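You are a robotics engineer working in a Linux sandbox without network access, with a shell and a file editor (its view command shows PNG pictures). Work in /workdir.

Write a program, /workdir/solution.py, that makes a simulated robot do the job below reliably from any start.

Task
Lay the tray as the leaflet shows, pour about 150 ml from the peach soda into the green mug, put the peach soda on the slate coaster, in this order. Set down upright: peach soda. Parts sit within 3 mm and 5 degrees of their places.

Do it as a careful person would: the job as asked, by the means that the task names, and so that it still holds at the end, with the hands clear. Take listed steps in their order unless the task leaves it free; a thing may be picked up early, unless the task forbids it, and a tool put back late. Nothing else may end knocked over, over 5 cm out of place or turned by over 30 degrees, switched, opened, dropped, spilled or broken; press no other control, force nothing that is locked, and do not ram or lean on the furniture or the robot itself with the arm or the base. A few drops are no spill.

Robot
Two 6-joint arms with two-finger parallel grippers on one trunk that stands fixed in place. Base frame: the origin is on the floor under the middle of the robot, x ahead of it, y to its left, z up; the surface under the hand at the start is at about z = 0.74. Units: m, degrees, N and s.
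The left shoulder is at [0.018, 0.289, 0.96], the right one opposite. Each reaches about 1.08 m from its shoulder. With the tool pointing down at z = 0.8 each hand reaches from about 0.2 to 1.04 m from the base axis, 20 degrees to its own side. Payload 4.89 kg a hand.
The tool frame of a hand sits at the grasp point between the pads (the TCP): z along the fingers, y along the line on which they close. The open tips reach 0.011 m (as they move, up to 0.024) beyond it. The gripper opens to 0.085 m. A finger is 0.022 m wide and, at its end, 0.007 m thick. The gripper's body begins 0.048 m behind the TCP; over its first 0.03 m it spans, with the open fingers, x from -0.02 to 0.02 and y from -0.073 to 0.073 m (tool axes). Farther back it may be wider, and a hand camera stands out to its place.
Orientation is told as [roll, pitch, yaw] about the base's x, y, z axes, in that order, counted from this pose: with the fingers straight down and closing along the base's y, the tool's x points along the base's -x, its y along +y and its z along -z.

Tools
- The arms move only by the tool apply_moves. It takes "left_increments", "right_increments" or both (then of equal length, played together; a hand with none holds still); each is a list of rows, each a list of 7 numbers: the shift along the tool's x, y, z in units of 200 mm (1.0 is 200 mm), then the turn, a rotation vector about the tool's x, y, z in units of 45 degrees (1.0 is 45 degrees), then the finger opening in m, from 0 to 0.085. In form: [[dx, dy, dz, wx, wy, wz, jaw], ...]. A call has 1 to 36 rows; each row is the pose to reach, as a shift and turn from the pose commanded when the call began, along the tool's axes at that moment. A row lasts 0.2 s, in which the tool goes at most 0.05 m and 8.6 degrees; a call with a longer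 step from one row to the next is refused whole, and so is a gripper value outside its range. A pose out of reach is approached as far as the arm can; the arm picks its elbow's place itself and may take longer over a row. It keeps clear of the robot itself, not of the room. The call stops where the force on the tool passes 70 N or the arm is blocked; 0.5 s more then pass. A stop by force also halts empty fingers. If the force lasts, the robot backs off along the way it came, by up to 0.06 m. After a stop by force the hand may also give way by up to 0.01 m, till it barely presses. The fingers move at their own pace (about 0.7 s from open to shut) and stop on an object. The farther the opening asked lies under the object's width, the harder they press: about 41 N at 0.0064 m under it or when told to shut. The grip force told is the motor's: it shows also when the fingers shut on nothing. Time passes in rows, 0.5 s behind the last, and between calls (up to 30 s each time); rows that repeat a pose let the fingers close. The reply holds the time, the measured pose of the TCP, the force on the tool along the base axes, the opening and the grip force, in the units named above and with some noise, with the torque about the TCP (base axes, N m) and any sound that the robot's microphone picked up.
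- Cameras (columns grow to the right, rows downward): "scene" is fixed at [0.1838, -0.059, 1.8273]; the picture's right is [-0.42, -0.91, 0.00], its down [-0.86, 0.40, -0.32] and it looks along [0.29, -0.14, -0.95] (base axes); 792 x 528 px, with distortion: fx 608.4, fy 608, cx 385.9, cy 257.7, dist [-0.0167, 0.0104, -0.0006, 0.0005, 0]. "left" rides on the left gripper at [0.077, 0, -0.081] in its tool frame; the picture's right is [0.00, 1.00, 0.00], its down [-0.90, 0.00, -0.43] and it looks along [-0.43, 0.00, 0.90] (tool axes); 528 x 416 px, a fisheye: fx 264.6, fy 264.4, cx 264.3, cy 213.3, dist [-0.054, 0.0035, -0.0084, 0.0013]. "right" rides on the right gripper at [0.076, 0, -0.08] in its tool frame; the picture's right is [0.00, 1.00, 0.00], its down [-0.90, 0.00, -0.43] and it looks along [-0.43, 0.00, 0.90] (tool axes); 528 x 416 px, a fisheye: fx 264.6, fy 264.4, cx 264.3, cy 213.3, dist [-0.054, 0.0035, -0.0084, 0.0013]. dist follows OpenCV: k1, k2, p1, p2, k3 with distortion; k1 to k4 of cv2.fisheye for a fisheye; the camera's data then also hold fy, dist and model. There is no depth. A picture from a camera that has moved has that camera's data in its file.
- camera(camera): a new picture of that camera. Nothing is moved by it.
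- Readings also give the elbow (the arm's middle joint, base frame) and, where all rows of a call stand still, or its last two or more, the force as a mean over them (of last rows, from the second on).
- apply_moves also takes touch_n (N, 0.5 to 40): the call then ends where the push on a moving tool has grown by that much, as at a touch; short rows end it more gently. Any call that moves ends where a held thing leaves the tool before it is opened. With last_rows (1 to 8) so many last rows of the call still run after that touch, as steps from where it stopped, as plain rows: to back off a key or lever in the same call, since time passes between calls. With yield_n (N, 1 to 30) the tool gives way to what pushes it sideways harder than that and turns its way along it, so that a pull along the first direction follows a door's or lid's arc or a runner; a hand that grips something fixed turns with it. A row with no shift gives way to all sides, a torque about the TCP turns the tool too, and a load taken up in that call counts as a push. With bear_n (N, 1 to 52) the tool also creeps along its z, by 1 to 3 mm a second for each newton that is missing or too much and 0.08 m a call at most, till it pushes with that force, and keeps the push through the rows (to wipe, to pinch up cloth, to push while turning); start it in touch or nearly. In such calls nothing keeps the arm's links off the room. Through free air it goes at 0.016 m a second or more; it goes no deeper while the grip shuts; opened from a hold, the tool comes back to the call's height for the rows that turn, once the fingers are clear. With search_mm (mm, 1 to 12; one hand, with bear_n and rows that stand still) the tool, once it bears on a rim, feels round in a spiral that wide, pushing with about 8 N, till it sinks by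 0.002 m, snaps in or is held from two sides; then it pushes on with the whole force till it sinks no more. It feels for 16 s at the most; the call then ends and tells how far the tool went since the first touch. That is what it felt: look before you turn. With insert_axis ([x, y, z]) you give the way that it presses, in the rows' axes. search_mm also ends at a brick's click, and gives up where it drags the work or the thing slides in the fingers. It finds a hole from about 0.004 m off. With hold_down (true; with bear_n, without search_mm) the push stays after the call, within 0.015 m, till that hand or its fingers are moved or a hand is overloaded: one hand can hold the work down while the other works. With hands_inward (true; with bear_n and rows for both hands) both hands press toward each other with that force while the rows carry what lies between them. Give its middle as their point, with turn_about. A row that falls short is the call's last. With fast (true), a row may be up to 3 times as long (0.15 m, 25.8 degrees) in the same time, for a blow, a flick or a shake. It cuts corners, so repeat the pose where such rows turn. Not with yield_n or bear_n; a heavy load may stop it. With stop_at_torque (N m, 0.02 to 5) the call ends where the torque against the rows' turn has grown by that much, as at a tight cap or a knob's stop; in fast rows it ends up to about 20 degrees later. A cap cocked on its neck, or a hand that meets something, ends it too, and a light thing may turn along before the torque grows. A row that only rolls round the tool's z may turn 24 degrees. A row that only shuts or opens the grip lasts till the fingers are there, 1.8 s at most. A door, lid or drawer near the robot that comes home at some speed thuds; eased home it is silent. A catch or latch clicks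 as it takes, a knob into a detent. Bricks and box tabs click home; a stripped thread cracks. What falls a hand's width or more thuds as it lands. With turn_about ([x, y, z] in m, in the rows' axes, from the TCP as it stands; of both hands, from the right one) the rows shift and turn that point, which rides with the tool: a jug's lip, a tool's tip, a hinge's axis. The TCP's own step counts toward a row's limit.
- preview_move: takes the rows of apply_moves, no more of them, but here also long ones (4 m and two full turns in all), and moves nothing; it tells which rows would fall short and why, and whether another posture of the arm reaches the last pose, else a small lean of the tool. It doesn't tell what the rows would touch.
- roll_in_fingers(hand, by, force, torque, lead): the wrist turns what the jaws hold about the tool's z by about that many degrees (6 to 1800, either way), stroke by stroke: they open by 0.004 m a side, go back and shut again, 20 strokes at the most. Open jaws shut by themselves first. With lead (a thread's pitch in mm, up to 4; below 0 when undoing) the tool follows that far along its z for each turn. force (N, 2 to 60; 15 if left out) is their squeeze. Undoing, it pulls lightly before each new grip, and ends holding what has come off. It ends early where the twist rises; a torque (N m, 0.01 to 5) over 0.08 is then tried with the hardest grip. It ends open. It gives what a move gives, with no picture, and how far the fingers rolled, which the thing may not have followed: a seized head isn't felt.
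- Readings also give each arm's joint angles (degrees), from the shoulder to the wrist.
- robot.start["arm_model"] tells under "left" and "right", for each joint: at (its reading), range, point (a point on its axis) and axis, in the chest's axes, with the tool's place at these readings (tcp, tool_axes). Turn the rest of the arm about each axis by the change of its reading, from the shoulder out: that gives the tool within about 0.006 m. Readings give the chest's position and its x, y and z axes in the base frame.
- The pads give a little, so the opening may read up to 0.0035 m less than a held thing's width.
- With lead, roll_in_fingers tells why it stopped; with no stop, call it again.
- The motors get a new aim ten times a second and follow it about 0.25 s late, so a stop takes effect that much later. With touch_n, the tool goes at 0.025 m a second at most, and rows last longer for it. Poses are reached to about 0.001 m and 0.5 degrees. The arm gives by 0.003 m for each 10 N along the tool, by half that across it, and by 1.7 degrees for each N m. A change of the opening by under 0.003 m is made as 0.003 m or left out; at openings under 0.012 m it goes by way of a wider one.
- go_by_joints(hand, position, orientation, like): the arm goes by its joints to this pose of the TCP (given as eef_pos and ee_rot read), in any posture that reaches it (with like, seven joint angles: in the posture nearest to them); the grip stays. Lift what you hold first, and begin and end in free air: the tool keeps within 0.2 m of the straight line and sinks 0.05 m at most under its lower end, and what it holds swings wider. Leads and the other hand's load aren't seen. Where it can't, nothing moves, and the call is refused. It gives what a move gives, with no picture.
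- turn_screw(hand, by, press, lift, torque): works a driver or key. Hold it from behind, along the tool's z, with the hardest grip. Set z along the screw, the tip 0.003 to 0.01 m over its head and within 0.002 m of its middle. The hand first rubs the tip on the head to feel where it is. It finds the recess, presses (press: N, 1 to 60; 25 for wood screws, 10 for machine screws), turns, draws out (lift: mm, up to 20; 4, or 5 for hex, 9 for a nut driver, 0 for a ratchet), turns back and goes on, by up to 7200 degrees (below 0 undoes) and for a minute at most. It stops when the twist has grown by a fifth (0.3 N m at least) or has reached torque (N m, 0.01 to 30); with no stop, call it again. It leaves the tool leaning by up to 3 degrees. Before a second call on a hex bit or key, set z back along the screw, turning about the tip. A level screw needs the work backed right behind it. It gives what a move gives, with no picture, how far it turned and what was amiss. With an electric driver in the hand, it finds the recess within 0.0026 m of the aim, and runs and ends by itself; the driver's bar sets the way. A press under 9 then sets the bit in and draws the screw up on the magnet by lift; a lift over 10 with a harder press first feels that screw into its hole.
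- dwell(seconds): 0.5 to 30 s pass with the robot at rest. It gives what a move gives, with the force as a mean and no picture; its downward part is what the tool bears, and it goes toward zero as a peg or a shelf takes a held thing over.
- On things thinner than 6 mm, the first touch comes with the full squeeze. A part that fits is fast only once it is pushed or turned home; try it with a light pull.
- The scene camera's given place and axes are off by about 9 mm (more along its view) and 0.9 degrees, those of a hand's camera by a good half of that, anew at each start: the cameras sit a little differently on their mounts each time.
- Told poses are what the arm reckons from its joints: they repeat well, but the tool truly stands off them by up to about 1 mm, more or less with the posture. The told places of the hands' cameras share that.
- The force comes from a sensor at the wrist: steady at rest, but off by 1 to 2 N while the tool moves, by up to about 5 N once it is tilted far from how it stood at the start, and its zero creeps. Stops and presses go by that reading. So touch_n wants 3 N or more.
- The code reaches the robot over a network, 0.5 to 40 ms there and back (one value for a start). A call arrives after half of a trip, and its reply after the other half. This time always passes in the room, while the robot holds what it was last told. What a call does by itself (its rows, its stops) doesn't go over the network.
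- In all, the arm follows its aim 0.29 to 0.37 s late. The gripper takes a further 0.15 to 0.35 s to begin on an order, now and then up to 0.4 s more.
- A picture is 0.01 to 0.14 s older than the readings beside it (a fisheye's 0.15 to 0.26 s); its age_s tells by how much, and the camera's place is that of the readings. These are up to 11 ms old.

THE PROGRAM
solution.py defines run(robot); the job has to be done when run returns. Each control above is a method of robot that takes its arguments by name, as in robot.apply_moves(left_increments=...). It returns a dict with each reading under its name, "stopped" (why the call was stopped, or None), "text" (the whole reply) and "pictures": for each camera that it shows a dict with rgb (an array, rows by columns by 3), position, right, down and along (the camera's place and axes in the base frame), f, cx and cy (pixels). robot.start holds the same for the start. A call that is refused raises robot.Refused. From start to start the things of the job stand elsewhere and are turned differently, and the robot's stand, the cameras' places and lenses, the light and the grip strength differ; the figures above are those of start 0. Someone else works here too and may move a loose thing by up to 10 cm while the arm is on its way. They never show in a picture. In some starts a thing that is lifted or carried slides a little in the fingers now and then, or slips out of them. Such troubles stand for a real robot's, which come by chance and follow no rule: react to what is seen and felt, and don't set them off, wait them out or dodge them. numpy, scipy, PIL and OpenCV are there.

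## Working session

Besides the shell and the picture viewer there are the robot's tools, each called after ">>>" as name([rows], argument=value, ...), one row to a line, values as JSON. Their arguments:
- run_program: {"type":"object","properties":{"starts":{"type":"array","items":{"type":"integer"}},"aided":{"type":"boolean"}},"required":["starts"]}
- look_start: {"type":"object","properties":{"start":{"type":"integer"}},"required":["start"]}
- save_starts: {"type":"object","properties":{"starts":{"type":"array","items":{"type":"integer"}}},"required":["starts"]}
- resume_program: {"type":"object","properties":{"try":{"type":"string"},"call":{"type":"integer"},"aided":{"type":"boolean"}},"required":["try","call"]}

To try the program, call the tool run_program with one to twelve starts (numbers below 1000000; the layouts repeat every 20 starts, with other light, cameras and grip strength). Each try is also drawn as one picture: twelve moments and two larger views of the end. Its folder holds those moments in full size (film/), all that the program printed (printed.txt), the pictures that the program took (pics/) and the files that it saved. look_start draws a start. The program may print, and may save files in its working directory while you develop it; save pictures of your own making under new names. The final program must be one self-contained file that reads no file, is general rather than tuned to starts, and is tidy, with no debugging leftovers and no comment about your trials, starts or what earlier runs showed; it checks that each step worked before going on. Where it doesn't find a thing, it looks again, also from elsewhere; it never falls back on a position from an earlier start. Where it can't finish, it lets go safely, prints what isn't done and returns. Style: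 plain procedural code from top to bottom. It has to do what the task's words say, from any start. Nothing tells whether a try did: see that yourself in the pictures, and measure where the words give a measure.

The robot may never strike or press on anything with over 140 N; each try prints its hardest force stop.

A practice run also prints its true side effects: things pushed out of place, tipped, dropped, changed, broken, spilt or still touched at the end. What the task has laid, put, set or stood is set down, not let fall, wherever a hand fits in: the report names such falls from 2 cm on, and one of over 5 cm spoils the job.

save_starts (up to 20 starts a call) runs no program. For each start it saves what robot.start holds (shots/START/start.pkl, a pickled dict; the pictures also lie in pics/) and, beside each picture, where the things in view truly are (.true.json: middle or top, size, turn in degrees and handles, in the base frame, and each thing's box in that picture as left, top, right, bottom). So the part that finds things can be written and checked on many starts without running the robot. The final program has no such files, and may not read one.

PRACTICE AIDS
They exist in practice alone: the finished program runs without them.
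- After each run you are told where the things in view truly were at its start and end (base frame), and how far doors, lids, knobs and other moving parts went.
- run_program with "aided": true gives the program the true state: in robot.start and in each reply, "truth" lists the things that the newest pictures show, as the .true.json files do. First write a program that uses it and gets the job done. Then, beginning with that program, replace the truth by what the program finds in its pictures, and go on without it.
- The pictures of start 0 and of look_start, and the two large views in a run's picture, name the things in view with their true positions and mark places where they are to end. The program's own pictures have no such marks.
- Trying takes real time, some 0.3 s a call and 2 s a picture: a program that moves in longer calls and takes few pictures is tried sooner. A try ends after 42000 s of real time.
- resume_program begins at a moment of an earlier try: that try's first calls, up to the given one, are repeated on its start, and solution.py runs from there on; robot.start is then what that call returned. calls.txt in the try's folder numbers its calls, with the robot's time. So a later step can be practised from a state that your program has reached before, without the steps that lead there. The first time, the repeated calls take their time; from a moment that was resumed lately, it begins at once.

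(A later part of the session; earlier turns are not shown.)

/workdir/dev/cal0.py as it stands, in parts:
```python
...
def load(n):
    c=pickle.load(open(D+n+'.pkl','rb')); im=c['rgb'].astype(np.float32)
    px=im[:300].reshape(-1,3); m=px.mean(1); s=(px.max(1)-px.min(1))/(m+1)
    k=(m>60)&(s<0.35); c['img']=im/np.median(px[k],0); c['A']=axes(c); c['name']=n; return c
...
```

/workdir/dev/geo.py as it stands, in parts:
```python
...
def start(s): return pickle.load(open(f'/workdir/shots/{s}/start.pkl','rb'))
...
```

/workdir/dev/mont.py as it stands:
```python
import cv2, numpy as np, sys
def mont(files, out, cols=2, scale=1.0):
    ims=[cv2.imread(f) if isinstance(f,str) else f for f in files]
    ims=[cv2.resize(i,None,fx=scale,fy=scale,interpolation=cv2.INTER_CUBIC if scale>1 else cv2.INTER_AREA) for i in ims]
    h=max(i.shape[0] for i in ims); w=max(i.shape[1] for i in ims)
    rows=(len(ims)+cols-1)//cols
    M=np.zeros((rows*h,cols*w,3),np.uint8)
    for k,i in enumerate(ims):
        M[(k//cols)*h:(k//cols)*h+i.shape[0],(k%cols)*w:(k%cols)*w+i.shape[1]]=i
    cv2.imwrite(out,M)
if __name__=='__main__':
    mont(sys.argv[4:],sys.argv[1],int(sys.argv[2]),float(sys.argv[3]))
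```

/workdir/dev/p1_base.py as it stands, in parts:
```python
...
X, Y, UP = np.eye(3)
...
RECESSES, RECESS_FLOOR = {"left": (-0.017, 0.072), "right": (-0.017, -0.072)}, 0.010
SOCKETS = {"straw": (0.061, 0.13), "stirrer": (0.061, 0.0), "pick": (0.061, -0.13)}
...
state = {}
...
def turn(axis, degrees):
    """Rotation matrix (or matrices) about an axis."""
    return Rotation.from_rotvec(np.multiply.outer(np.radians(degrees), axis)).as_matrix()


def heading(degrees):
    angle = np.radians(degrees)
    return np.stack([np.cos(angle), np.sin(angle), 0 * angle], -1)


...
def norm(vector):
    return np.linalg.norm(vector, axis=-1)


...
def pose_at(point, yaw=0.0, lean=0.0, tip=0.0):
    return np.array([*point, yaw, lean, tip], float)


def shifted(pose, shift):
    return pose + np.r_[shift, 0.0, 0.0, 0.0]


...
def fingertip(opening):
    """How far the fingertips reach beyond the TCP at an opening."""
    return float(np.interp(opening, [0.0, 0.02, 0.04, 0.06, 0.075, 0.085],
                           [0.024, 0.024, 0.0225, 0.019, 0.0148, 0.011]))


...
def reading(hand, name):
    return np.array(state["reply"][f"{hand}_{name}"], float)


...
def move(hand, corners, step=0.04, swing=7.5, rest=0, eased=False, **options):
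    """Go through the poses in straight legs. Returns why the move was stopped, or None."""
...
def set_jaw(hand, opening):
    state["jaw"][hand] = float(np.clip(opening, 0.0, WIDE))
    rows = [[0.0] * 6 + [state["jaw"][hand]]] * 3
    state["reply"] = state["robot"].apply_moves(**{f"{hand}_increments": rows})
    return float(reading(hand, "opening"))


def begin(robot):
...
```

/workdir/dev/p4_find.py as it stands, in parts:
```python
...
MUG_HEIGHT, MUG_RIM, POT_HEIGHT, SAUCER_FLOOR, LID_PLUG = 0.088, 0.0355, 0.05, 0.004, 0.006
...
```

View /workdir/start0/pics/000_scene.png

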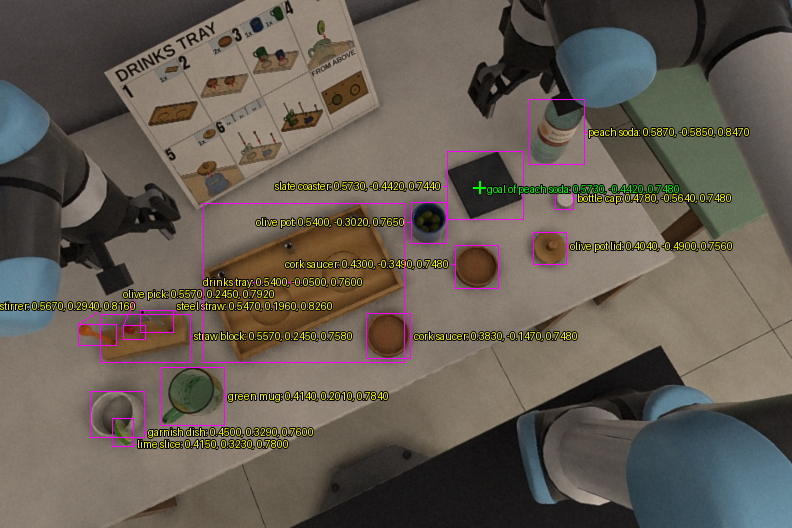

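```bash
cd /workdir; cat shots/0/pics/*scene*.true.json 2>/dev/null | python3 -c "
import json,sys
d=json.load(sys.stdin)
for t in (d if isinstance(d,list) else d.get('things',d)): print(t)
"; ls shots/0 shots/0/pics; cat dev/pm.py; cat dev/cal0.py | head -40
```

```text
{'name': 'cork saucer', 'centre': [0.383, -0.147, 0.748], 'size': [0.078, 0.078, 0.016], 'yaw': 12.0, 'tilt': 0, 'foot_top_z': [0.74, 0.756], 'box': [366, 313, 410, 358]}
{'name': 'cork saucer', 'centre': [0.43, -0.349, 0.748], 'size': [0.078, 0.078, 0.016], 'yaw': -68.0, 'tilt': 0, 'foot_top_z': [0.74, 0.756], 'box': [455, 245, 498, 288]}
{'name': 'green mug', 'centre': [0.414, 0.201, 0.784], 'size': [0.109, 0.074, 0.088], 'yaw': 110.0, 'tilt': 0, 'foot_top_z': [0.74, 0.828], 'box': [161, 367, 224, 425]}
{'name': 'lime slice', 'centre': [0.415, 0.323, 0.78], 'size': [0.048, 0.007, 0.048], 'yaw': 10.0, 'tilt': 0, 'foot_top_z': [0.756, 0.804], 'box': [112, 418, 133, 446]}
{'name': 'olive pot', 'centre': [0.54, -0.302, 0.765], 'size': [0.062, 0.062, 0.05], 'yaw': 19.0, 'tilt': 0, 'foot_top_z': [0.74, 0.79], 'box': [411, 202, 446, 243]}
{'name': 'olive pot lid', 'centre': [0.404, -0.49, 0.756], 'size': [0.062, 0.062, 0.032], 'yaw': 7.0, 'tilt': 0, 'foot_top_z': [0.74, 0.772], 'box': [533, 232, 566, 264]}
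{'name': 'steel straw', 'centre': [0.547, 0.196, 0.826], 'size': [0.008, 0.008, 0.16], 'yaw': -102.0, 'tilt': 0, 'foot_top_z': [0.746, 0.906], 'box': [140, 310, 173, 332]}
{'name': 'stirrer', 'centre': [0.567, 0.294, 0.816], 'size': [0.018, 0.018, 0.141], 'yaw': -102.0, 'tilt': 0, 'foot_top_z': [0.746, 0.887], 'box': [78, 324, 116, 345]}
{'name': 'olive pick', 'centre': [0.557, 0.245, 0.792], 'size': [0.015, 0.015, 0.093], 'yaw': -102.0, 'tilt': 0, 'foot_top_z': [0.746, 0.839], 'box': [123, 325, 145, 339]}
{'name': 'peach soda', 'centre': [0.587, -0.585, 0.847], 'size': [0.064, 0.064, 0.214], 'yaw': -112.0, 'tilt': 0, 'foot_top_z': [0.74, 0.954], 'box': [529, 99, 584, 164]}
{'name': 'slate coaster', 'top': [0.573, -0.442, 0.748], 'size': [0.106, 0.106], 'yaw': 87.0}
{'name': 'slate coaster', 'centre': [0.573, -0.442, 0.744], 'size': [0.11, 0.11, 0.008], 'yaw': 87.0, 'tilt': 0, 'foot_top_z': [0.74, 0.748], 'box': [447, 151, 523, 219]}
{'name': 'straw block', 'centre': [0.557, 0.245, 0.758], 'size': [0.14, 0.05, 0.036], 'yaw': -102.0, 'tilt': 0, 'foot_top_z': [0.74, 0.776], 'box': [100, 314, 190, 362]}
{'name': 'bottle cap', 'centre': [0.478, -0.564, 0.748], 'size': [0.031, 0.031, 0.016], 'yaw': 154.0, 'tilt': 0, 'foot_top_z': [0.74, 0.756], 'box': [555, 191, 573, 209]}
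{'name': 'drinks tray', 'centre': [0.54, -0.05, 0.76], 'size': [0.32, 0.18, 0.041], 'yaw': -90.0, 'tilt': 0, 'foot_top_z': [0.74, 0.781], 'box': [203, 203, 404, 362]}
{'name': 'garnish dish', 'centre': [0.45, 0.329, 0.76], 'size': [0.074, 0.074, 0.04], 'yaw': -80.0, 'tilt': 0, 'foot_top_z': [0.74, 0.78], 'box': [90, 391, 144, 437]}
shots/0:
pics
start.pkl

shots/0/pics:
000_left.json
000_left.png
000_left.true.json
000_right.json
000_right.png
000_right.true.json
000_scene.json
000_scene.png
000_scene.true.json
import sys,pickle,cv2,numpy as np
sys.path.insert(0,'/workdir/dev')
from mont import mont
d=sys.argv[1]; out=sys.argv[2]; cols=int(sys.argv[3]); sc=float(sys.argv[4]); crop=eval(sys.argv[5])
ims=[]
for n in sys.argv[6:]:
    im=pickle.load(open(f'{d}/{n}.pkl','rb'))['rgb'][...,::-1].copy()
    if crop: im=im[crop[1]:crop[3],crop[0]:crop[2]].copy()
    im=cv2.resize(cv2.convertScaleAbs(im,alpha=1.4),None,fx=sc,fy=sc,interpolation=cv2.INTER_CUBIC)
    cv2.putText(im,n,(4,16),0,0.55,(0,255,255),1); ims.append(im)
mont(ims,out,cols,1.0)
import numpy as np, cv2, pickle, sys
from geo import *
from scipy.optimize import least_squares
from scipy.spatial.transform import Rotation as Rot
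D='/workdir/runs/004_start0/'
def load(n):
    c=pickle.load(open(D+n+'.pkl','rb')); im=c['rgb'].astype(np.float32)
    px=im[:300].reshape(-1,3); m=px.mean(1); s=(px.max(1)-px.min(1))/(m+1)
    k=(m>60)&(s<0.35); c['img']=im/np.median(px[k],0); c['A']=axes(c); c['name']=n; return c
def cam(c,m):
    d=dict(c); A=c['A']@Rot.from_rotvec(m[3:6]).as_matrix(); d['position']=c['position']+c['A']@m[:3]; d['right'],d['down'],d['along']=A.T
    if len(m)>6: d['f']=c['f']*(1+m[6]); d['fy']=c['fy']*(1+m[6]); d['cx']=c['cx']+m[7]*264; d['cy']=c['cy']+m[8]*264; d['dist']=c['dist']+np.array([m[9],0,0,0])
    return d
WARM=np.array([1,0,-1.])
def circ(c,r,n):
    a=np.arange(n)*2*np.pi/n; N=np.stack([np.cos(a),np.sin(a),0*a],1); return np.array(c)+r*N,np.cross([0,0,1],N),N
def tray(x,eye):
    cx,cy,yaw,H,hx,hy,sx,sy,sz,sr,z0,bx=x
    R=Rot.from_rotvec([0,0,yaw]).as_matrix(); e=R.T@(eye-[cx,cy,0]); out=[]
    for n,h,l in(([1,0,0],hx,0.155),([-1,0,0],hx,0.155),([0,1,0],hy,0.085),([0,-1,0],hy,0.085)):
        n=np.array(n,float); t=np.cross([0,0,1],n); s=np.linspace(-l,l,int(l*200))
        low=e@n>(0.09 if n[0] else 0.16)
        P=n*(h+bx*low)+s[:,None]*t+[0,0,z0 if low else 0.74+H]
        out.append((P,np.tile(t,(len(s),1)),np.tile(n,(len(s),1)),np.tile(WARM,(len(s),1))))
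    for k in(-1,0,1):
        P,T,N=circ([sx,k*sy,sz],sr,16); out.append((P,T,N,np.tile(-WARM,(16,1))))
    P,T,N,C=[np.concatenate(a) for a in zip(*out)]
    return P@R.T+[cx,cy,0],T@R.T,N@R.T,C
def find(c,E,k):
    P,T,N,C=E; u=project(c,P); t=project(c,P+T*1e-4)-u; n=np.stack([t[:,1],-t[:,0]],1); n/=np.linalg.norm(n,axis=1)[:,None]
    n*=np.sign(((project(c,P+N*1e-4)-u)*n).sum(1))[:,None]
    s=np.arange(-k-1.5,k+1.51,0.5); g=(u[:,None]+s[None,:,None]*n[:,None]).astype(np.float32)
    pr=(cv2.remap(cv2.GaussianBlur(c['img'],(0,0),0.7),g[...,0],g[...,1],cv2.INTER_CUBIC)*C[:,None]).sum(2)
    d=pr[:,:-4]-pr[:,4:]; s=s[2:-2]; i=d[:,1:-1].argmax(1)+1; j=np.arange(len(i))
    a,b,e=d[j,i-1],d[j,i],d[j,i+1]; ok=(b>=a)&(b>=e)&(b>0.06)
    off=s[i]+0.25*(a-e)/np.minimum(a-2*b+e,-1e-6)
    ok&=(np.hypot(u[:,0]-264,u[:,1]-213)<250)&(u[:,1]>4)&((u[:,1]<262)|((abs(u[:,0]-260)<70)&(u[:,1]<340)))
    return u+off[:,None]*n,n,ok
x0=np.array([0.54,-0.05,0,0.022,0.09,0.16,0.062,0.13,0.781,0.008,0.74,0])
def solve(views,free,nm=6,verbose=True,x=None):
```

```bash
cd /workdir; cat > dev/x4.py <<'EOF'
import pickle
def snap(hand,name):
    r=state['robot'].camera(camera=hand)
    pickle.dump({'hand':hand,'picture':dict(r['pictures'][hand]),'reply':{k:v for k,v in state['reply'].items() if k!='pictures'},'truth':r.get('truth')},open(name+'.pkl','wb'))
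    return r.get('truth')
def tr(T,name,near=None):
    L=[t for t in T if t['name']==name and 'centre' in t]
    if near is not None: L.sort(key=lambda t:norm(np.array(t['centre'][:2])-near[:2]))
    return L[0] if L else None
def info(h,w):
    r=state['reply']; print(w,'t',r['t'],reading(h,'eef_pos'),reading(h,'ee_rot'),'F',reading(h,'ft_force'),'open',reading(h,'opening'),'grip',reading(h,'grip_force'),'stop',r['stopped'],[ (k,v) for k,v in r.items() if 'sound' in k])
def axis(t):
    c=np.array(t['centre']); 
    if t['name']=='green mug': c=c-0.0175*heading(t['yaw'])
    return np.r_[c[:2],t['foot_top_z'][0]]
HIGH=1.04
def transfer(h,name,near,tag,yawf,op,width,tipz,dest,dyaw,squeeze=0.004,rel=None,high=HIGH):
    t=tr(state['T'],name,near); p=axis(t); yaw=yawf(t['yaw']); state['jaw'][h]=op
    top=t['foot_top_z'][1]
    cur=state['pose'][h]
    move(h,[np.r_[cur[:2],high,cur[3:]],pose_at([p[0],p[1],high],yaw),pose_at([p[0],p[1],top+0.06],yaw)],rest=3)
    t=tr(snap(h,tag+'_hover'),name,p); 
    if norm(axis(t)-p)>0.005: print('MOVED',name,p,axis(t))
    p=axis(t); yaw=yawf(t['yaw']); print(t)
    dz=tipz+fingertip(width)
    move(h,[pose_at([p[0],p[1],top+0.04],yaw)],rest=1)
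    move(h,[pose_at(p+dz*UP,yaw)],step=0.02,rest=1); info(h,tag+' down')
    set_jaw(h,width-squeeze); info(h,tag+' shut')
    snap(h,tag+'_shut')
    move(h,[pose_at(p+(dz+0.04)*UP,yaw)],step=0.01); info(h,tag+' lifted')
    move(h,[pose_at([p[0],p[1],high],yaw),pose_at([dest[0],dest[1],high],dyaw),pose_at(dest+(dz+0.05)*UP,dyaw)],rest=3); info(h,tag+' over')
    print(tr(snap(h,tag+'_over'),name,dest))
    move(h,[pose_at(dest+(dz-0.008)*UP,dyaw)],step=0.004,touch_n=4); info(h,tag+' touch')
    print(tr(snap(h,tag+'_touch'),name,dest))
    set_jaw(h,rel or op); info(h,tag+' open')
    move(h,[shifted(state['pose'][h],0.08*UP)],step=0.02,rest=3)
    t=tr(snap(h,tag+'_done'),name,dest); print(t); return axis(t)
def park(h):
    cur=state['pose'][h]; move(h,[np.r_[cur[:2],1.08,cur[3:]],pose_at([0.45,0.45 if h=='left' else -0.45,1.08])])
def run(robot):
    np.set_printoptions(precision=4,suppress=True)
    begin(robot); T=state['T']=robot.start['truth']
    tray=axis(tr(T,'drinks tray')); park('left')
    a=transfer('right','cork saucer',np.array([.383,-.147]),'sauA',lambda y:0,0.085,0.078,0.006,tray+np.r_[RECESSES['left'],RECESS_FLOOR],0)
    b=transfer('right','cork saucer',np.array([.43,-.349]),'sauB',lambda y:0,0.085,0.078,0.006,tray+np.r_[RECESSES['right'],RECESS_FLOOR],0)
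    park('right')
    m=transfer('left','green mug',None,'mug',lambda y:y-180,0.085,0.072,0.06,a+0.004*UP,-90)
    park('left')
    p=transfer('right','olive pot',None,'pot',lambda y:0,0.085,0.062,0.022,b+0.004*UP,0)
    park('right')
    transfer('left','lime slice',None,'lime',lambda y:y,0.03,0.007,0.029,m+np.r_[MUG_RIM,0,0.088-0.024],0,squeeze=0.002)
    park('left')
    transfer('right','olive pot lid',None,'lid',lambda y:0,0.04,0.015,0.017,p+0.044*UP,0)
    park('right')
    for n,k,z in(('steel straw','straw',0.13),('stirrer','stirrer',0.095),('olive pick','pick',0.072)):
        transfer('left',n,None,k,lambda y:y,0.035,0.015 if k=='pick' else 0.008,z,tray+np.r_[SOCKETS[k],0.014],-90,high=1.1)
    park('left')
EOF
cat dev/p1_base.py dev/p2_cam.py dev/p3_edges.py dev/p4_find.py dev/x4.py > solution.py
```

```text
(no output)
```

>>> run_program(starts=[0], aided=true)

```text
start 0: the program ran to its end; ended at 228 s after 133 calls; force stops 0; side effects: none; picture: runs/007_start0/film.png
truly, at the start (base frame, m): cork saucer middle [0.383, -0.147, 0.748], turned 12.0 degrees; cork saucer middle [0.43, -0.349, 0.748], turned -68.0 degrees; green mug middle [0.414, 0.201, 0.784], turned 110.0 degrees; lime slice middle [0.415, 0.323, 0.78], turned 10.0 degrees; olive pot middle [0.54, -0.302, 0.765], turned 19.0 degrees; olive pot lid middle [0.404, -0.49, 0.756], turned 7.0 degrees; steel straw middle [0.547, 0.196, 0.826], turned -102.0 degrees; stirrer middle [0.567, 0.294, 0.816], turned -102.0 degrees; olive pick middle [0.557, 0.245, 0.792], turned -102.0 degrees; peach soda middle [0.587, -0.585, 0.847], turned -112.0 degrees; slate coaster top [0.573, -0.442, 0.748], turned 87.0 degrees; slate coaster middle [0.573, -0.442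, 0.744], turned 87.0 degrees; straw block middle [0.557, 0.245, 0.758], turned -102.0 degrees; bottle cap middle [0.478, -0.564, 0.748], turned 154.0 degrees; drinks tray middle [0.54, -0.05, 0.76], turned -90.0 degrees; garnish dish middle [0.45, 0.329, 0.76], turned -80.0 degrees
truly, at the end (base frame, m): cork saucer middle [0.523, 0.022, 0.757], turned 12.0 degrees; cork saucer middle [0.523, -0.122, 0.757], turned -68.0 degrees; green mug middle [0.523, 0.04, 0.797], turned 90.0 degrees; lime slice middle [0.558, 0.022, 0.841], turned 0.0 degrees; olive pot middle [0.524, -0.122, 0.778], turned 19.0 degrees; olive pot lid middle [0.524, -0.123, 0.811], turned 7.0 degrees; steel straw middle [0.601, 0.081, 0.835], turned -90.0 degrees; stirrer middle [0.603, -0.047, 0.826], turned -90.0 degrees; olive pick middle [0.6, -0.18, 0.802], turned -89.0 degrees; peach soda middle [0.587, -0.585, 0.847], turned -112.0 degrees; slate coaster top [0.573, -0.442, 0.748], turned 87.0 degrees; garnish dish middle [0.45, 0.329, 0.76], turned -80.0 degrees; bottle cap middle [0.478, -0.564, 0.748], turned 154.0 degrees; slate coaster middle [0.573, -0.442, 0.744], turned 87.0 degrees; straw block middle [0.556, 0.245, 0.758], turned -102.0 degrees
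 stop None []
stirrer lifted t 187.2 [0.5676 0.2942 0.9055] [  -0.2    0.  -102.3] F [0.1 0.4 0.6] open 0.0195 grip 37.1 stop None []
stirrer over t 192.3 [ 0.6011 -0.05    0.9231] [  0.1   0.  -89.9] F [ 0.6 -0.1  0.4] open 0.0195 grip 37.3 stop None []
{'name': 'stirrer', 'centre': [0.601, -0.051, 0.875], 'size': [0.018, 0.018, 0.141], 'yaw': -90.0, 'tilt': 0, 'foot_top_z': [0.805, 0.946]}
stirrer touch t 195.9 [ 0.6014 -0.0498  0.8734] [  0.2  -0.1 -89.9] F [ 0.5  0.5 -0.1] open 0.0195 grip 37.5 stop stopped in row 15 (left hand): the force on the tool changed by as much as was asked; the commanded pose now lies on the row's line, as far along as the tool got []
{'name': 'stirrer', 'centre': [0.601, -0.051, 0.826], 'size': [0.018, 0.018, 0.141], 'yaw': -90.0, 'tilt': 0, 'foot_top_z': [0.755, 0.896]}
stirrer open t 197.7 [ 0.6014 -0.0497  0.8734] [  0.1  -0.1 -89.9] F [ 0.2  0.5 -0.3] open 0.0355 grip 0.1 stop None []
{'name': 'stirrer', 'centre': [0.603, -0.047, 0.826], 'size': [0.018, 0.018, 0.141], 'yaw': -90.0, 'tilt': 3, 'foot_top_z': [0.754, 0.897]}
{'name': 'olive pick', 'centre': [0.557, 0.245, 0.792], 'size': [0.015, 0.015, 0.093], 'yaw': -102.0, 'tilt': 0, 'foot_top_z': [0.746, 0.839]}
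pick down t 207.1 [0.5579 0.2447 0.8426] [   0.3   -0.1 -102.1] F [ 0.7  0.4 -0.6] open 0.0355 grip 0.1 stop None []
pick shut t 208.9 [0.5579 0.2447 0.8427] [   0.3   -0.1 -102.1] F [ 0.7  0.7 -0.5] open 0.0147 grip 18.6 stop None []
pick lifted t 210.4 [0.5566 0.2448 0.8813] [  -0.3    0.  -102.1] F [ 0.7  0.5 -1. ] open 0.0147 grip 18.9 stop None []
pick over t 216.2 [ 0.603  -0.1797  0.8996] [  0.1   0.  -89.9] F [ 0.7  0.9 -0.8] open 0.0147 grip 18.3 stop None []
{'name': 'olive pick', 'centre': [0.603, -0.18, 0.85], 'size': [0.015, 0.015, 0.093], 'yaw': -89.0, 'tilt': 0, 'foot_top_z': [0.803, 0.896]}
pick touch t 219.7 [ 0.6016 -0.18    0.8516] [  0.2  -0.1 -89.9] F [0.5 0.  1.3] open 0.0147 grip 18.8 stop stopped in row 15 (left hand): the force on the tool changed by as much as was asked; the commanded pose now lies on the row's line, as far along as the tool got []
{'name': 'olive pick', 'centre': [0.601, -0.18, 0.802], 'size': [0.015, 0.015, 0.093], 'yaw': -89.0, 'tilt': 0, 'foot_top_z': [0.755, 0.848]}
pick open t 221.4 [ 0.6016 -0.18    0.8516] [  0.2   0.  -89.9] F [0.6 0.2 0.6] open 0.0355 grip 0.0 stop None []
{'name': 'olive pick', 'centre': [0.6, -0.18, 0.802], 'size': [0.015, 0.015, 0.093], 'yaw': -89.0, 'tilt': 1, 'foot_top_z': [0.755, 0.848]}
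```

```bash
cd /workdir; sed -e "s/'size': \[[^]]*\], //; s/stop stopped in row.*got/STOP/; s/stop None \[\]//; s/'name': //; s/'foot_top_z'/z/" runs/007_start0/printed.txt | head -90
```

```text
{'cork saucer', 'centre': [0.383, -0.147, 0.748], 'yaw': 12.0, 'tilt': 0, z: [0.74, 0.756]}
sauA down t 9.6 [ 0.3828 -0.1469  0.7594] [0. 0. 0.] F [0.2 0.5 0.8] open 0.0853 grip 0.1 
sauA shut t 11.2 [ 0.3828 -0.1469  0.7595] [0. 0. 0.] F [0.2 0.6 1.1] open 0.078 grip 19.6 
sauA lifted t 12.9 [ 0.3834 -0.1466  0.7995] [0. 0. 0.] F [-0.1  0.5  0.3] open 0.078 grip 19.9 
sauA over t 17.9 [0.5228 0.022  0.8199] [0. 0. 0.] F [0.6 0.1 1.2] open 0.078 grip 19.4 
{'cork saucer', 'centre': [0.523, 0.022, 0.808], 'yaw': 12.0, 'tilt': 0, z: [0.8, 0.816]}
sauA touch t 21.6 [0.5231 0.0218 0.7691] [0. 0. 0.] F [-0.5  0.   2.2] open 0.078 grip 19.3 STOP []
{'cork saucer', 'centre': [0.523, 0.022, 0.758], 'yaw': 12.0, 'tilt': 0, z: [0.75, 0.766]}
sauA open t 23.2 [0.5232 0.0218 0.769 ] [0. 0. 0.] F [-0.5  0.   1.7] open 0.0853 grip 0.1 
{'cork saucer', 'centre': [0.523, 0.022, 0.757], 'yaw': 12.0, 'tilt': 0, z: [0.749, 0.765]}
{'cork saucer', 'centre': [0.43, -0.349, 0.748], 'yaw': -68.0, 'tilt': 0, z: [0.74, 0.756]}
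sauB down t 33.2 [ 0.4302 -0.3491  0.759 ] [0. 0. 0.] F [-0.4  0.1  0.8] open 0.0853 grip 0.0 
sauB shut t 35.0 [ 0.4301 -0.3491  0.7591] [0. 0. 0.] F [-0.1  0.3  0.8] open 0.0772 grip 19.6 
sauB lifted t 36.7 [ 0.4302 -0.3492  0.7998] [0. 0. 0.] F [-0.3  0.4  0.6] open 0.0772 grip 19.0 
sauB over t 41.9 [ 0.5232 -0.1216  0.82  ] [0. 0. 0.] F [ 0.4 -0.3  0.4] open 0.0772 grip 19.3 
{'cork saucer', 'centre': [0.523, -0.122, 0.809], 'yaw': -68.0, 'tilt': 0, z: [0.801, 0.817]}
sauB touch t 45.5 [ 0.5232 -0.1219  0.7692] [0. 0. 0.] F [-0.6  0.4  0.8] open 0.0772 grip 18.8 STOP []
{'cork saucer', 'centre': [0.523, -0.122, 0.758], 'yaw': -68.0, 'tilt': 0, z: [0.75, 0.766]}
sauB open t 47.1 [ 0.5232 -0.1219  0.7692] [0. 0. 0.] F [-0.5  0.5  0.8] open 0.0853 grip 0.1 
{'cork saucer', 'centre': [0.523, -0.122, 0.757], 'yaw': -68.0, 'tilt': 0, z: [0.749, 0.765]}
{'green mug', 'centre': [0.414, 0.201, 0.784], 'yaw': 110.0, 'tilt': 0, z: [0.74, 0.828]}
mug down t 59.5 [0.42   0.1839 0.8151] [  0.1  -0.1 -70.3] F [1.9 0.  1.1] open 0.0853 grip 0.1 
mug shut t 61.8 [0.4199 0.1838 0.8151] [  0.2  -0.2 -70.3] F [0.6 0.3 1.9] open 0.0732 grip 23.9 
mug lifted t 63.4 [0.4206 0.1848 0.8555] [ -0.3   0.3 -69.8] F [ 1.   0.7 -2.8] open 0.0732 grip 23.8 
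mug over t 67.7 [0.5221 0.0217 0.879 ] [  0.   -0.1 -90.1] F [ 0.2  0.9 -1.5] open 0.0732 grip 23.8 
{'green mug', 'centre': [0.522, 0.04, 0.848], 'yaw': 90.0, 'tilt': 0, z: [0.804, 0.892]}
mug touch t 71.2 [0.5234 0.0216 0.828 ] [  0.   -0.1 -90.1] F [ 0.6 -0.3 -1.7] open 0.0732 grip 24.0 STOP []
{'green mug', 'centre': [0.523, 0.04, 0.797], 'yaw': 90.0, 'tilt': 0, z: [0.753, 0.841]}
mug open t 72.9 [0.5234 0.0216 0.828 ] [  0.   -0.1 -90.1] F [ 0.8 -0.4  0.3] open 0.0853 grip 0.0 
{'green mug', 'centre': [0.523, 0.04, 0.797], 'yaw': 90.0, 'tilt': 0, z: [0.753, 0.841]}
{'olive pot', 'centre': [0.54, -0.302, 0.765], 'yaw': 19.0, 'tilt': 0, z: [0.74, 0.79]}
pot down t 85.1 [ 0.5393 -0.3013  0.7804] [0. 0. 0.] F [-0.4  1.2  1. ] open 0.0853 grip 0.0 
pot shut t 87.3 [ 0.5394 -0.3013  0.7805] [0. 0. 0.] F [-0.5  1.2  0.5] open 0.062 grip 20.0 
pot lifted t 88.8 [ 0.5398 -0.302   0.8206] [0. 0. 0.] F [ 0.1  0.1 -1. ] open 0.062 grip 20.0 
pot over t 93.2 [ 0.5232 -0.1222  0.8428] [0. 0. 0.] F [ 0.1  0.4 -0.5] open 0.062 grip 20.0 
{'olive pot', 'centre': [0.524, -0.122, 0.828], 'yaw': 19.0, 'tilt': 0, z: [0.803, 0.853]}
pot touch t 96.8 [ 0.5239 -0.1221  0.7933] [0. 0. 0.] F [-0.7  0.1  0.8] open 0.062 grip 19.4 STOP []
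{'olive pot', 'centre': [0.524, -0.122, 0.778], 'yaw': 19.0, 'tilt': 0, z: [0.753, 0.803]}
pot open t 98.7 [ 0.5239 -0.1221  0.7933] [0. 0. 0.] F [-0.4  0.2  0.2] open 0.0853 grip 0.0 
{'olive pot', 'centre': [0.524, -0.122, 0.778], 'yaw': 19.0, 'tilt': 0, z: [0.753, 0.803]}
{'lime slice', 'centre': [0.415, 0.323, 0.78], 'yaw': 10.0, 'tilt': 0, z: [0.756, 0.804]}
lime down t 110.1 [0.4157 0.3231 0.8089] [0.  0.1 9.6] F [0.5 0.3 0.6] open 0.0305 grip 0.0 
lime shut t 111.7 [0.4157 0.3231 0.8089] [0.  0.1 9.6] F [0.7 0.1 1.1] open 0.0065 grip 5.1 
lime lifted t 113.4 [0.4148 0.3231 0.8491] [ 0.  -0.1 10.1] F [ 0.4  0.1 -1. ] open 0.0065 grip 5.6 
lime over t 118.2 [0.5583 0.0228 0.9201] [ 0.  -0.1  0.1] F [0.7 0.  1.2] open 0.0065 grip 4.5 
{'lime slice', 'centre': [0.558, 0.023, 0.891], 'yaw': 0.0, 'tilt': 1, z: [0.867, 0.915]}
lime touch t 121.9 [0.5587 0.0222 0.8692] [ 0.  -0.1  0.1] F [0.5 0.4 0.3] open 0.0065 grip 5.3 STOP []
{'lime slice', 'centre': [0.558, 0.022, 0.841], 'yaw': 0.0, 'tilt': 0, z: [0.817, 0.865]}
lime open t 123.8 [0.5587 0.0223 0.8693] [ 0.  -0.1  0.1] F [0.6 0.8 0.4] open 0.0305 grip 0.0 
{'lime slice', 'centre': [0.558, 0.022, 0.841], 'yaw': 0.0, 'tilt': 1, z: [0.817, 0.865]}
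{'olive pot lid', 'centre': [0.404, -0.49, 0.756], 'yaw': 7.0, 'tilt': 0, z: [0.74, 0.772]}
lid down t 135.2 [ 0.4045 -0.4905  0.781 ] [ 0.  -0.1  0. ] F [0.5 0.8 0.8] open 0.0408 grip 0.0 
lid shut t 137.6 [ 0.4044 -0.4904  0.781 ] [-0.1 -0.1  0. ] F [0.5 0.7 1.1] open 0.016 grip 24.1 
lid lifted t 139.3 [ 0.404  -0.4894  0.8209] [0.2 0.4 0. ] F [ 0.5 -0.2  0.1] open 0.016 grip 24.2 
lid over t 144.5 [ 0.5239 -0.1217  0.8873] [ 0.  -0.1  0. ] F [0.4 0.4 0.3] open 0.016 grip 23.9 
{'olive pot lid', 'centre': [0.524, -0.122, 0.862], 'yaw': 7.0, 'tilt': 0, z: [0.846, 0.878]}
lid touch t 148.2 [ 0.524  -0.1228  0.8355] [ 0.  -0.1  0. ] F [0.3 0.6 1.3] open 0.016 grip 24.1 STOP []
{'olive pot lid', 'centre': [0.524, -0.123, 0.811], 'yaw': 7.0, 'tilt': 0, z: [0.795, 0.827]}
lid open t 149.8 [ 0.524  -0.1228  0.8355] [ 0.  -0.1  0. ] F [0.2 0.4 1.2] open 0.0395 grip 0.0 
{'olive pot lid', 'centre': [0.524, -0.123, 0.811], 'yaw': 7.0, 'tilt': 0, z: [0.795, 0.827]}
{'steel straw', 'centre': [0.547, 0.196, 0.826], 'yaw': -102.0, 'tilt': 0, z: [0.746, 0.906]}
straw down t 162.9 [0.5469 0.1961 0.8999] [   0.    -0.3 -101.7] F [ 1.   0.1 -0.1] open 0.0352 grip 0.0 
straw shut t 164.5 [0.5469 0.1961 0.8999] [   0.    -0.3 -101.7] F [ 0.9 -0.1  0.1] open 0.008 grip 32.5 
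straw lifted t 166.1 [0.5473 0.1963 0.9396] [   0.1    0.2 -102.2] F [ 0.5  0.7 -0.1] open 0.008 grip 32.3 
straw over t 170.0 [0.6011 0.0795 0.9588] [ -0.1  -0.3 -90.2] F [ 0.5  0.3 -0.1] open 0.008 grip 32.5 
{'steel straw', 'centre': [0.601, 0.079, 0.885], 'yaw': -90.0, 'tilt': 0, z: [0.805, 0.965]}
straw touch t 173.5 [0.6016 0.0801 0.9086] [  0.1   0.1 -89.7] F [-0.2  0.7  0.6] open 0.008 grip 32.5 STOP []
{'steel straw', 'centre': [0.602, 0.08, 0.835], 'yaw': -90.0, 'tilt': 0, z: [0.755, 0.915]}
straw open t 175.2 [0.6005 0.0804 0.9085] [  0.1   0.1 -89.7] F [ 0.5  0.7 -0.5] open 0.0355 grip 0.0 
{'steel straw', 'centre': [0.601, 0.081, 0.835], 'yaw': -90.0, 'tilt': 0, z: [0.755, 0.915]}
{'stirrer', 'centre': [0.567, 0.294, 0.816], 'yaw': -102.0, 'tilt': 0, z: [0.746, 0.887]}
stirrer down t 183.9 [0.5674 0.2943 0.8653] [   0.3    0.3 -101.9] F [0.3 0.4 0.8] open 0.0355 grip 0.1 
stirrer shut t 185.8 [0.5674 0.2943 0.8653] [   0.2    0.3 -101.9] F [0.4 0.3 0.7] open 0.0195 grip 37.1 
stirrer lifted t 187.2 [0.5676 0.2942 0.9055] [  -0.2    0.  -102.3] F [0.1 0.4 0.6] open 0.0195 grip 37.1 
stirrer over t 192.3 [ 0.6011 -0.05    0.9231] [  0.1   0.  -89.9] F [ 0.6 -0.1  0.4] open 0.0195 grip 37.3 
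{'stirrer', 'centre': [0.601, -0.051, 0.875], 'yaw': -90.0, 'tilt': 0, z: [0.805, 0.946]}
stirrer touch t 195.9 [ 0.6014 -0.0498  0.8734] [  0.2  -0.1 -89.9] F [ 0.5  0.5 -0.1] open 0.0195 grip 37.5 STOP []
{'stirrer', 'centre': [0.601, -0.051, 0.826], 'yaw': -90.0, 'tilt': 0, z: [0.755, 0.896]}
stirrer open t 197.7 [ 0.6014 -0.0497  0.8734] [  0.1  -0.1 -89.9] F [ 0.2  0.5 -0.3] open 0.0355 grip 0.1 
{'stirrer', 'centre': [0.603, -0.047, 0.826], 'yaw': -90.0, 'tilt': 3, z: [0.754, 0.897]}
{'olive pick', 'centre': [0.557, 0.245, 0.792], 'yaw': -102.0, 'tilt': 0, z: [0.746, 0.839]}
pick down t 207.1 [0.5579 0.2447 0.8426] [   0.3   -0.1 -102.1] F [ 0.7  0.4 -0.6] open 0.0355 grip 0.1 
pick shut t 208.9 [0.5579 0.2447 0.8427] [   0.3   -0.1 -102.1] F [ 0.7  0.7 -0.5] open 0.0147 grip 18.6 
pick lifted t 210.4 [0.5566 0.2448 0.8813] [  -0.3    0.  -102.1] F [ 0.7  0.5 -1. ] open 0.0147 grip 18.9 
pick over t 216.2 [ 0.603  -0.1797  0.8996] [  0.1   0.  -89.9] F [ 0.7  0.9 -0.8] open 0.0147 grip 18.3 
{'olive pick', 'centre': [0.603, -0.18, 0.85], 'yaw': -89.0, 'tilt': 0, z: [0.803, 0.896]}
pick touch t 219.7 [ 0.6016 -0.18    0.8516] [  0.2  -0.1 -89.9] F [0.5 0.  1.3] open 0.0147 grip 18.8 STOP []
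{'olive pick', 'centre': [0.601, -0.18, 0.802], 'yaw': -89.0, 'tilt': 0, z: [0.755, 0.848]}
pick open t 221.4 [ 0.6016 -0.18    0.8516] [  0.2   0.  -89.9] F [0.6 0.2 0.6] open 0.0355 grip 0.0 
{'olive pick', 'centre': [0.6, -0.18, 0.802], 'yaw': -89.0, 'tilt': 1, z: [0.755, 0.848]}
```

View /workdir/runs/007_start0/film.png

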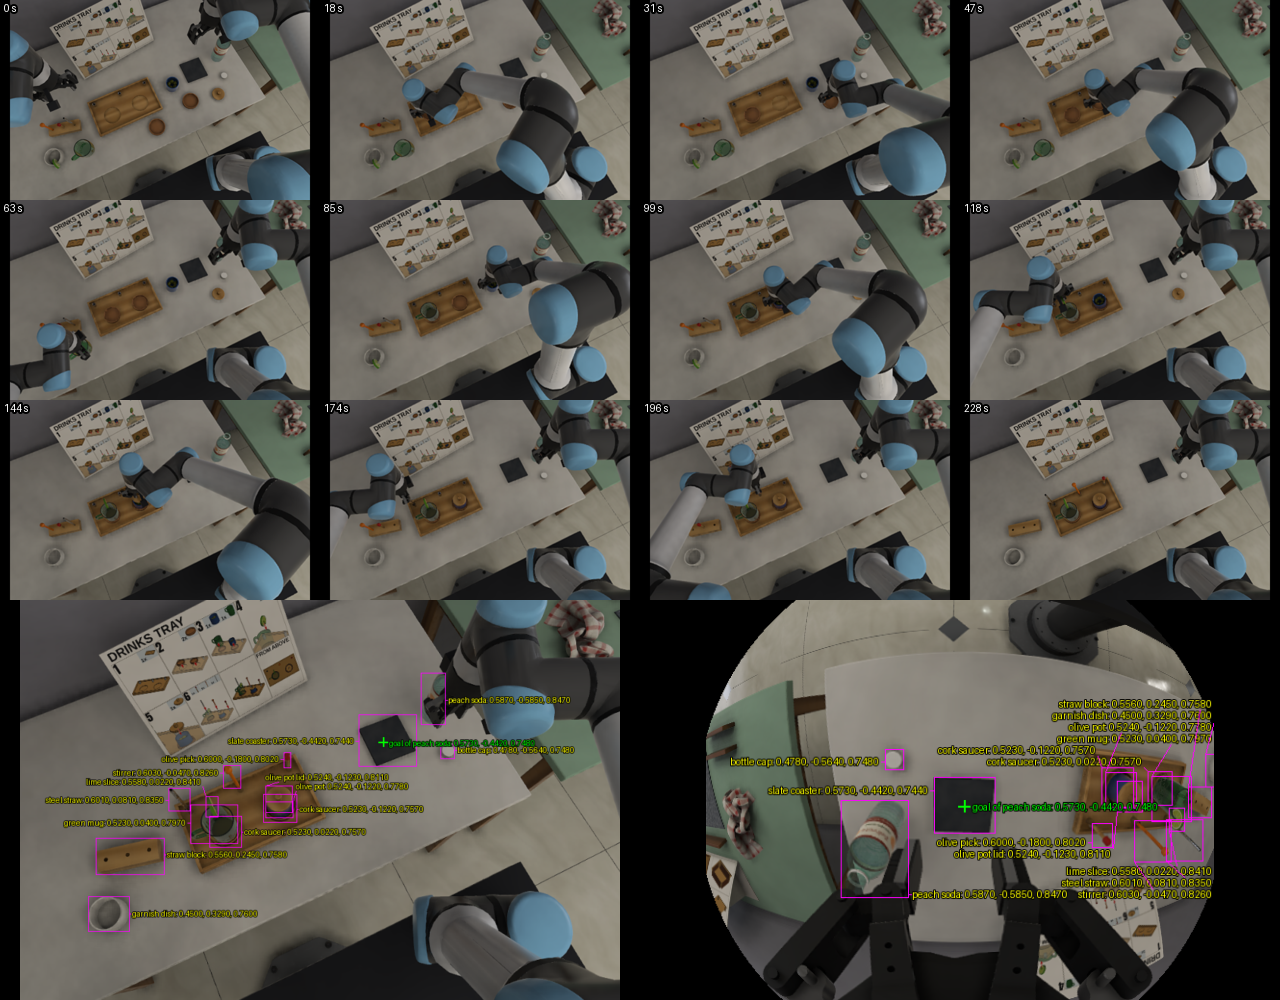

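```bash
cd /workdir/dev
cat > pm.py <<'EOF'
import sys,pickle,cv2,numpy as np
sys.path.insert(0,'/workdir/dev')
from mont import mont
d=sys.argv[1]; out=sys.argv[2]; cols=int(sys.argv[3]); sc=float(sys.argv[4]); crop=eval(sys.argv[5])
ims=[]
for n in sys.argv[6:]:
    p=pickle.load(open(f'{d}/{n}.pkl','rb')); im=p.get('picture',p)['rgb'][...,::-1].copy()
    if crop: im=im[crop[1]:crop[3],crop[0]:crop[2]].copy()
    im=cv2.resize(cv2.convertScaleAbs(im,alpha=1.4),None,fx=sc,fy=sc,interpolation=cv2.INTER_CUBIC)
    cv2.putText(im,n,(4,16),0,0.55,(0,255,255),1); ims.append(im)
mont(ims,out,cols,1.0)
EOF
python3 pm.py ../runs/007_start0 a.png 4 1.1 "(114,60,414,400)" sauB_over mug_over pot_over lime_over lid_over straw_over stirrer_over pick_over
python3 pm.py ../runs/007_start0 b.png 4 2.6 "(200,130,330,330)" straw_hover stirrer_hover pick_hover lime_hover straw_done stirrer_done pick_done lime_done
```

```text
(no output)
```

View /workdir/dev/a.png

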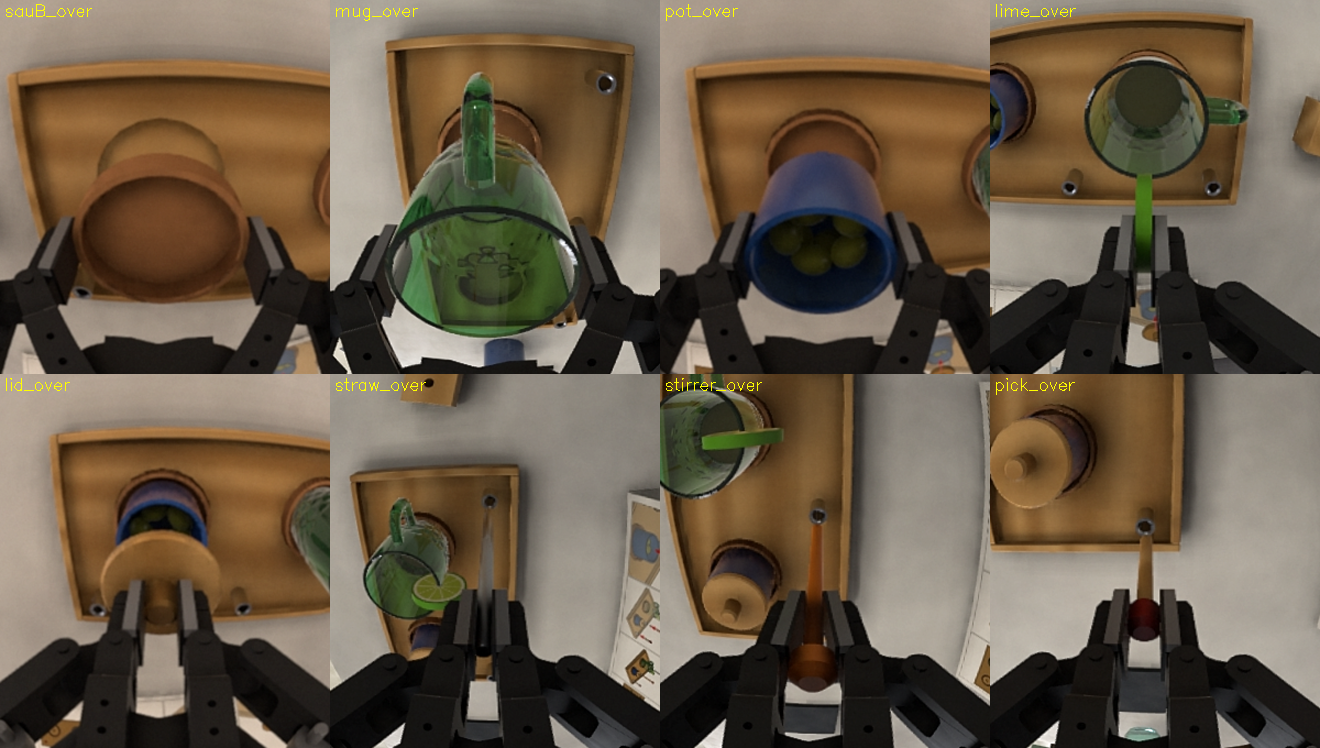

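View /workdir/dev/b.png

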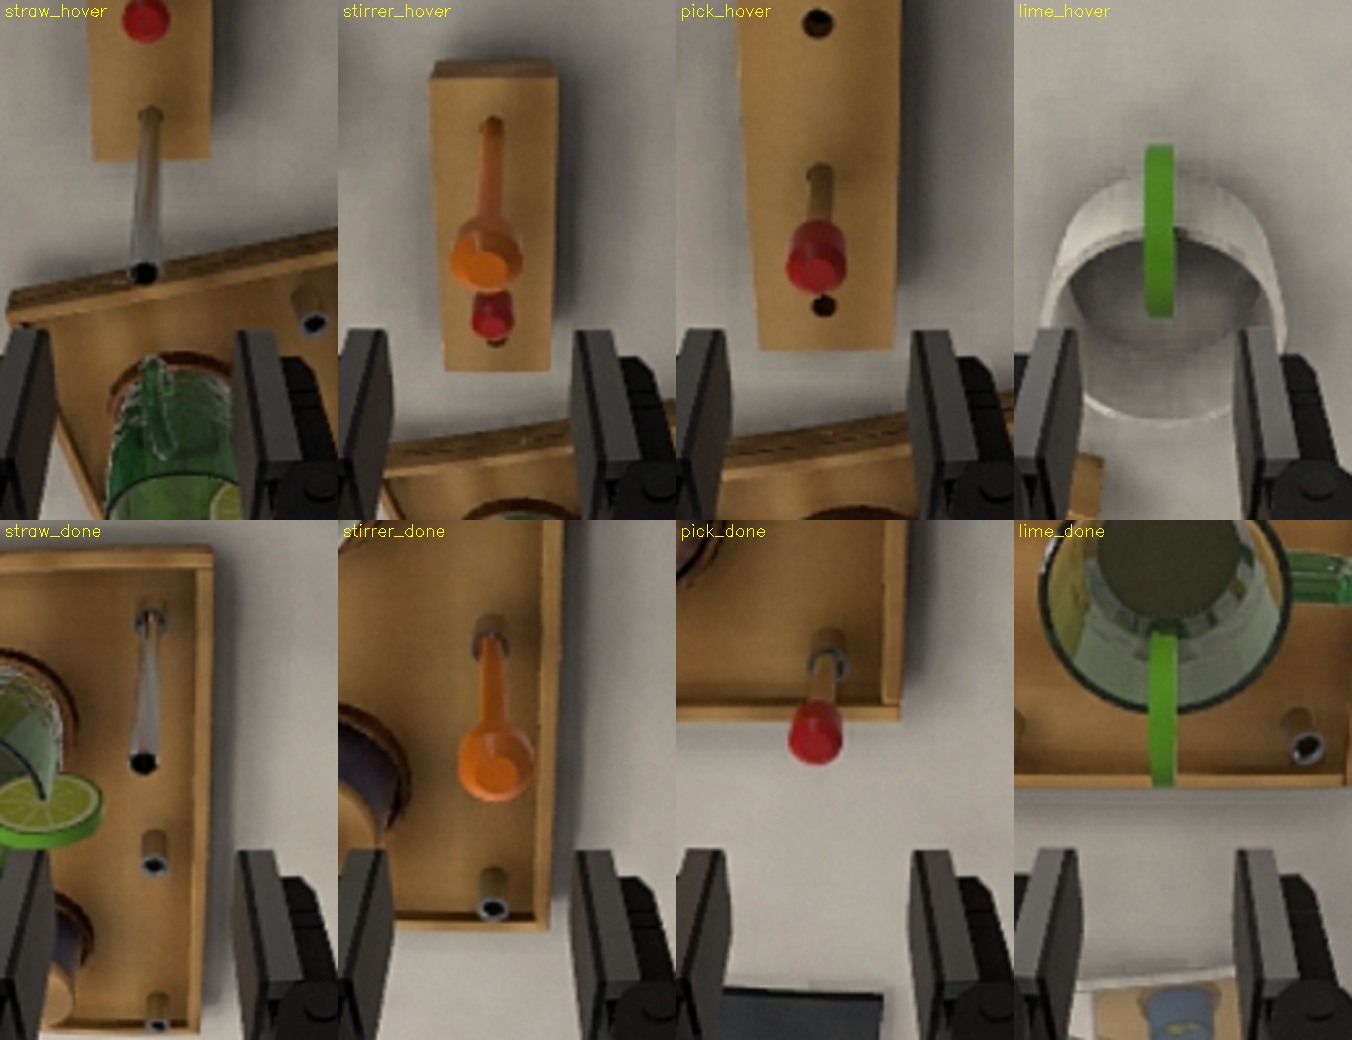

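```bash
cd /workdir; sed -n '1,/^HIGH/p' dev/x4.py > dev/xdev.py; cat > dev/x5.py <<'EOF'
def weigh(w,s=2):
    r=state['reply']=state['robot'].dwell(seconds=s); print(w,r['t'],r['right_mean force'],r['right_moment'],r['right_opening'])
def run(robot):
    np.set_printoptions(precision=4,suppress=True)
    begin(robot); h='right'; b=np.array([.587,-.585,.74]); mug=np.array([.523,.022,.841]); G=0.095; L=65; off=0.004
    g=pose_at(b+G*UP-off*heading(-15),-15,L)
    move(h,[pose_at([.5,-.56,1.06],-15,30),shifted(g,-0.09*heading(-15)+0.15*UP)],rest=3); snap(h,'b_high')
    move(h,[shifted(g,-0.09*heading(-15)+0.03*UP)],rest=3); snap(h,'b_pre'); info(h,'pre')
    move(h,[g],step=0.02,rest=2); weigh('empty'); set_jaw(h,0.057); info(h,'shut'); snap(h,'b_shut')
    move(h,[shifted(g,0.03*UP)],step=0.01,rest=2); weigh('full'); print(tr(snap(h,'b_lift'),'peach soda'))
    yaw=40
    def pp(th,lip):
        R=turn(UP,yaw)@turn(Y,th); return pose_at(lip-R@np.array([0.012+off,0,0.214-G]),yaw,L-th)
    lip=mug+np.array([-0.016,-0.004,0])
    move(h,[shifted(g,0.13*UP)],step=0.03,eased=True)
    move(h,[pp(0,lip+0.24*UP-0.03*heading(yaw))],step=0.03,eased=True,rest=2); info(h,'there'); weigh('there')
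    move('left',[pose_at(mug+[0.05,0.17,0.14],0)],rest=3); snap('left','l0')
    for th,dz in((20,.2),(35,.15),(45,.12),(50,.105),(55,.09),(60,.075),(64,.06),(68,.045),(71,.035),(74,.03),(76,.03),(78,.03),(80,.03),(82,.03),(84,.03),(86,0.03)):
        move(h,[pp(th,lip+dz*UP)],step=0.02,swing=3,rest=2); weigh(f'th{th}',1); weigh('  ',1); weigh('  ',1)
        if th>=50:
            T=snap('left',f'l{th}'); print(tr(T,'peach soda'),tr(T,'green mug'))
    print(state['reply']['text'])
    move(h,[pp(70,lip+0.04*UP),pp(45,lip+.12*UP)],step=0.02,swing=3,rest=2); weigh('back45')
    move(h,[pp(20,lip+.2*UP),pp(0,lip+0.24*UP-0.03*heading(yaw))],step=0.02,swing=3,rest=2); weigh('back0')
    c=np.array([.573,-.442,.748]); g=pose_at(c+G*UP-off*heading(0),0,L)
    move(h,[shifted(g,0.13*UP),shifted(g,0.02*UP)],step=0.03,eased=True,rest=2); weigh('before down')
    move(h,[shifted(g,-0.008*UP)],step=0.003,touch_n=4); info(h,'touch'); set_jaw(h,0.085); weigh('empty')
    move(h,[shifted(g,-0.08*X+0.04*UP)],rest=3); snap(h,'b_done')
    for k,(d,y) in enumerate((([0.03,0,.12],0),([0,0.0,.12],-90),([0.05,0.1,.12],0))):
        move('left',[pose_at(mug+d,y)],rest=3); snap('left',f'm{k}')
EOF
cat dev/p1_base.py dev/p2_cam.py dev/p3_edges.py dev/p4_find.py dev/xdev.py dev/x5.py > solution.py; tail -3 runs/007_start0/calls.txt | cut -c1-200
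```

```text
131 223.4 s apply_moves
132 223.4 s camera
133 228.2 s apply_moves
```

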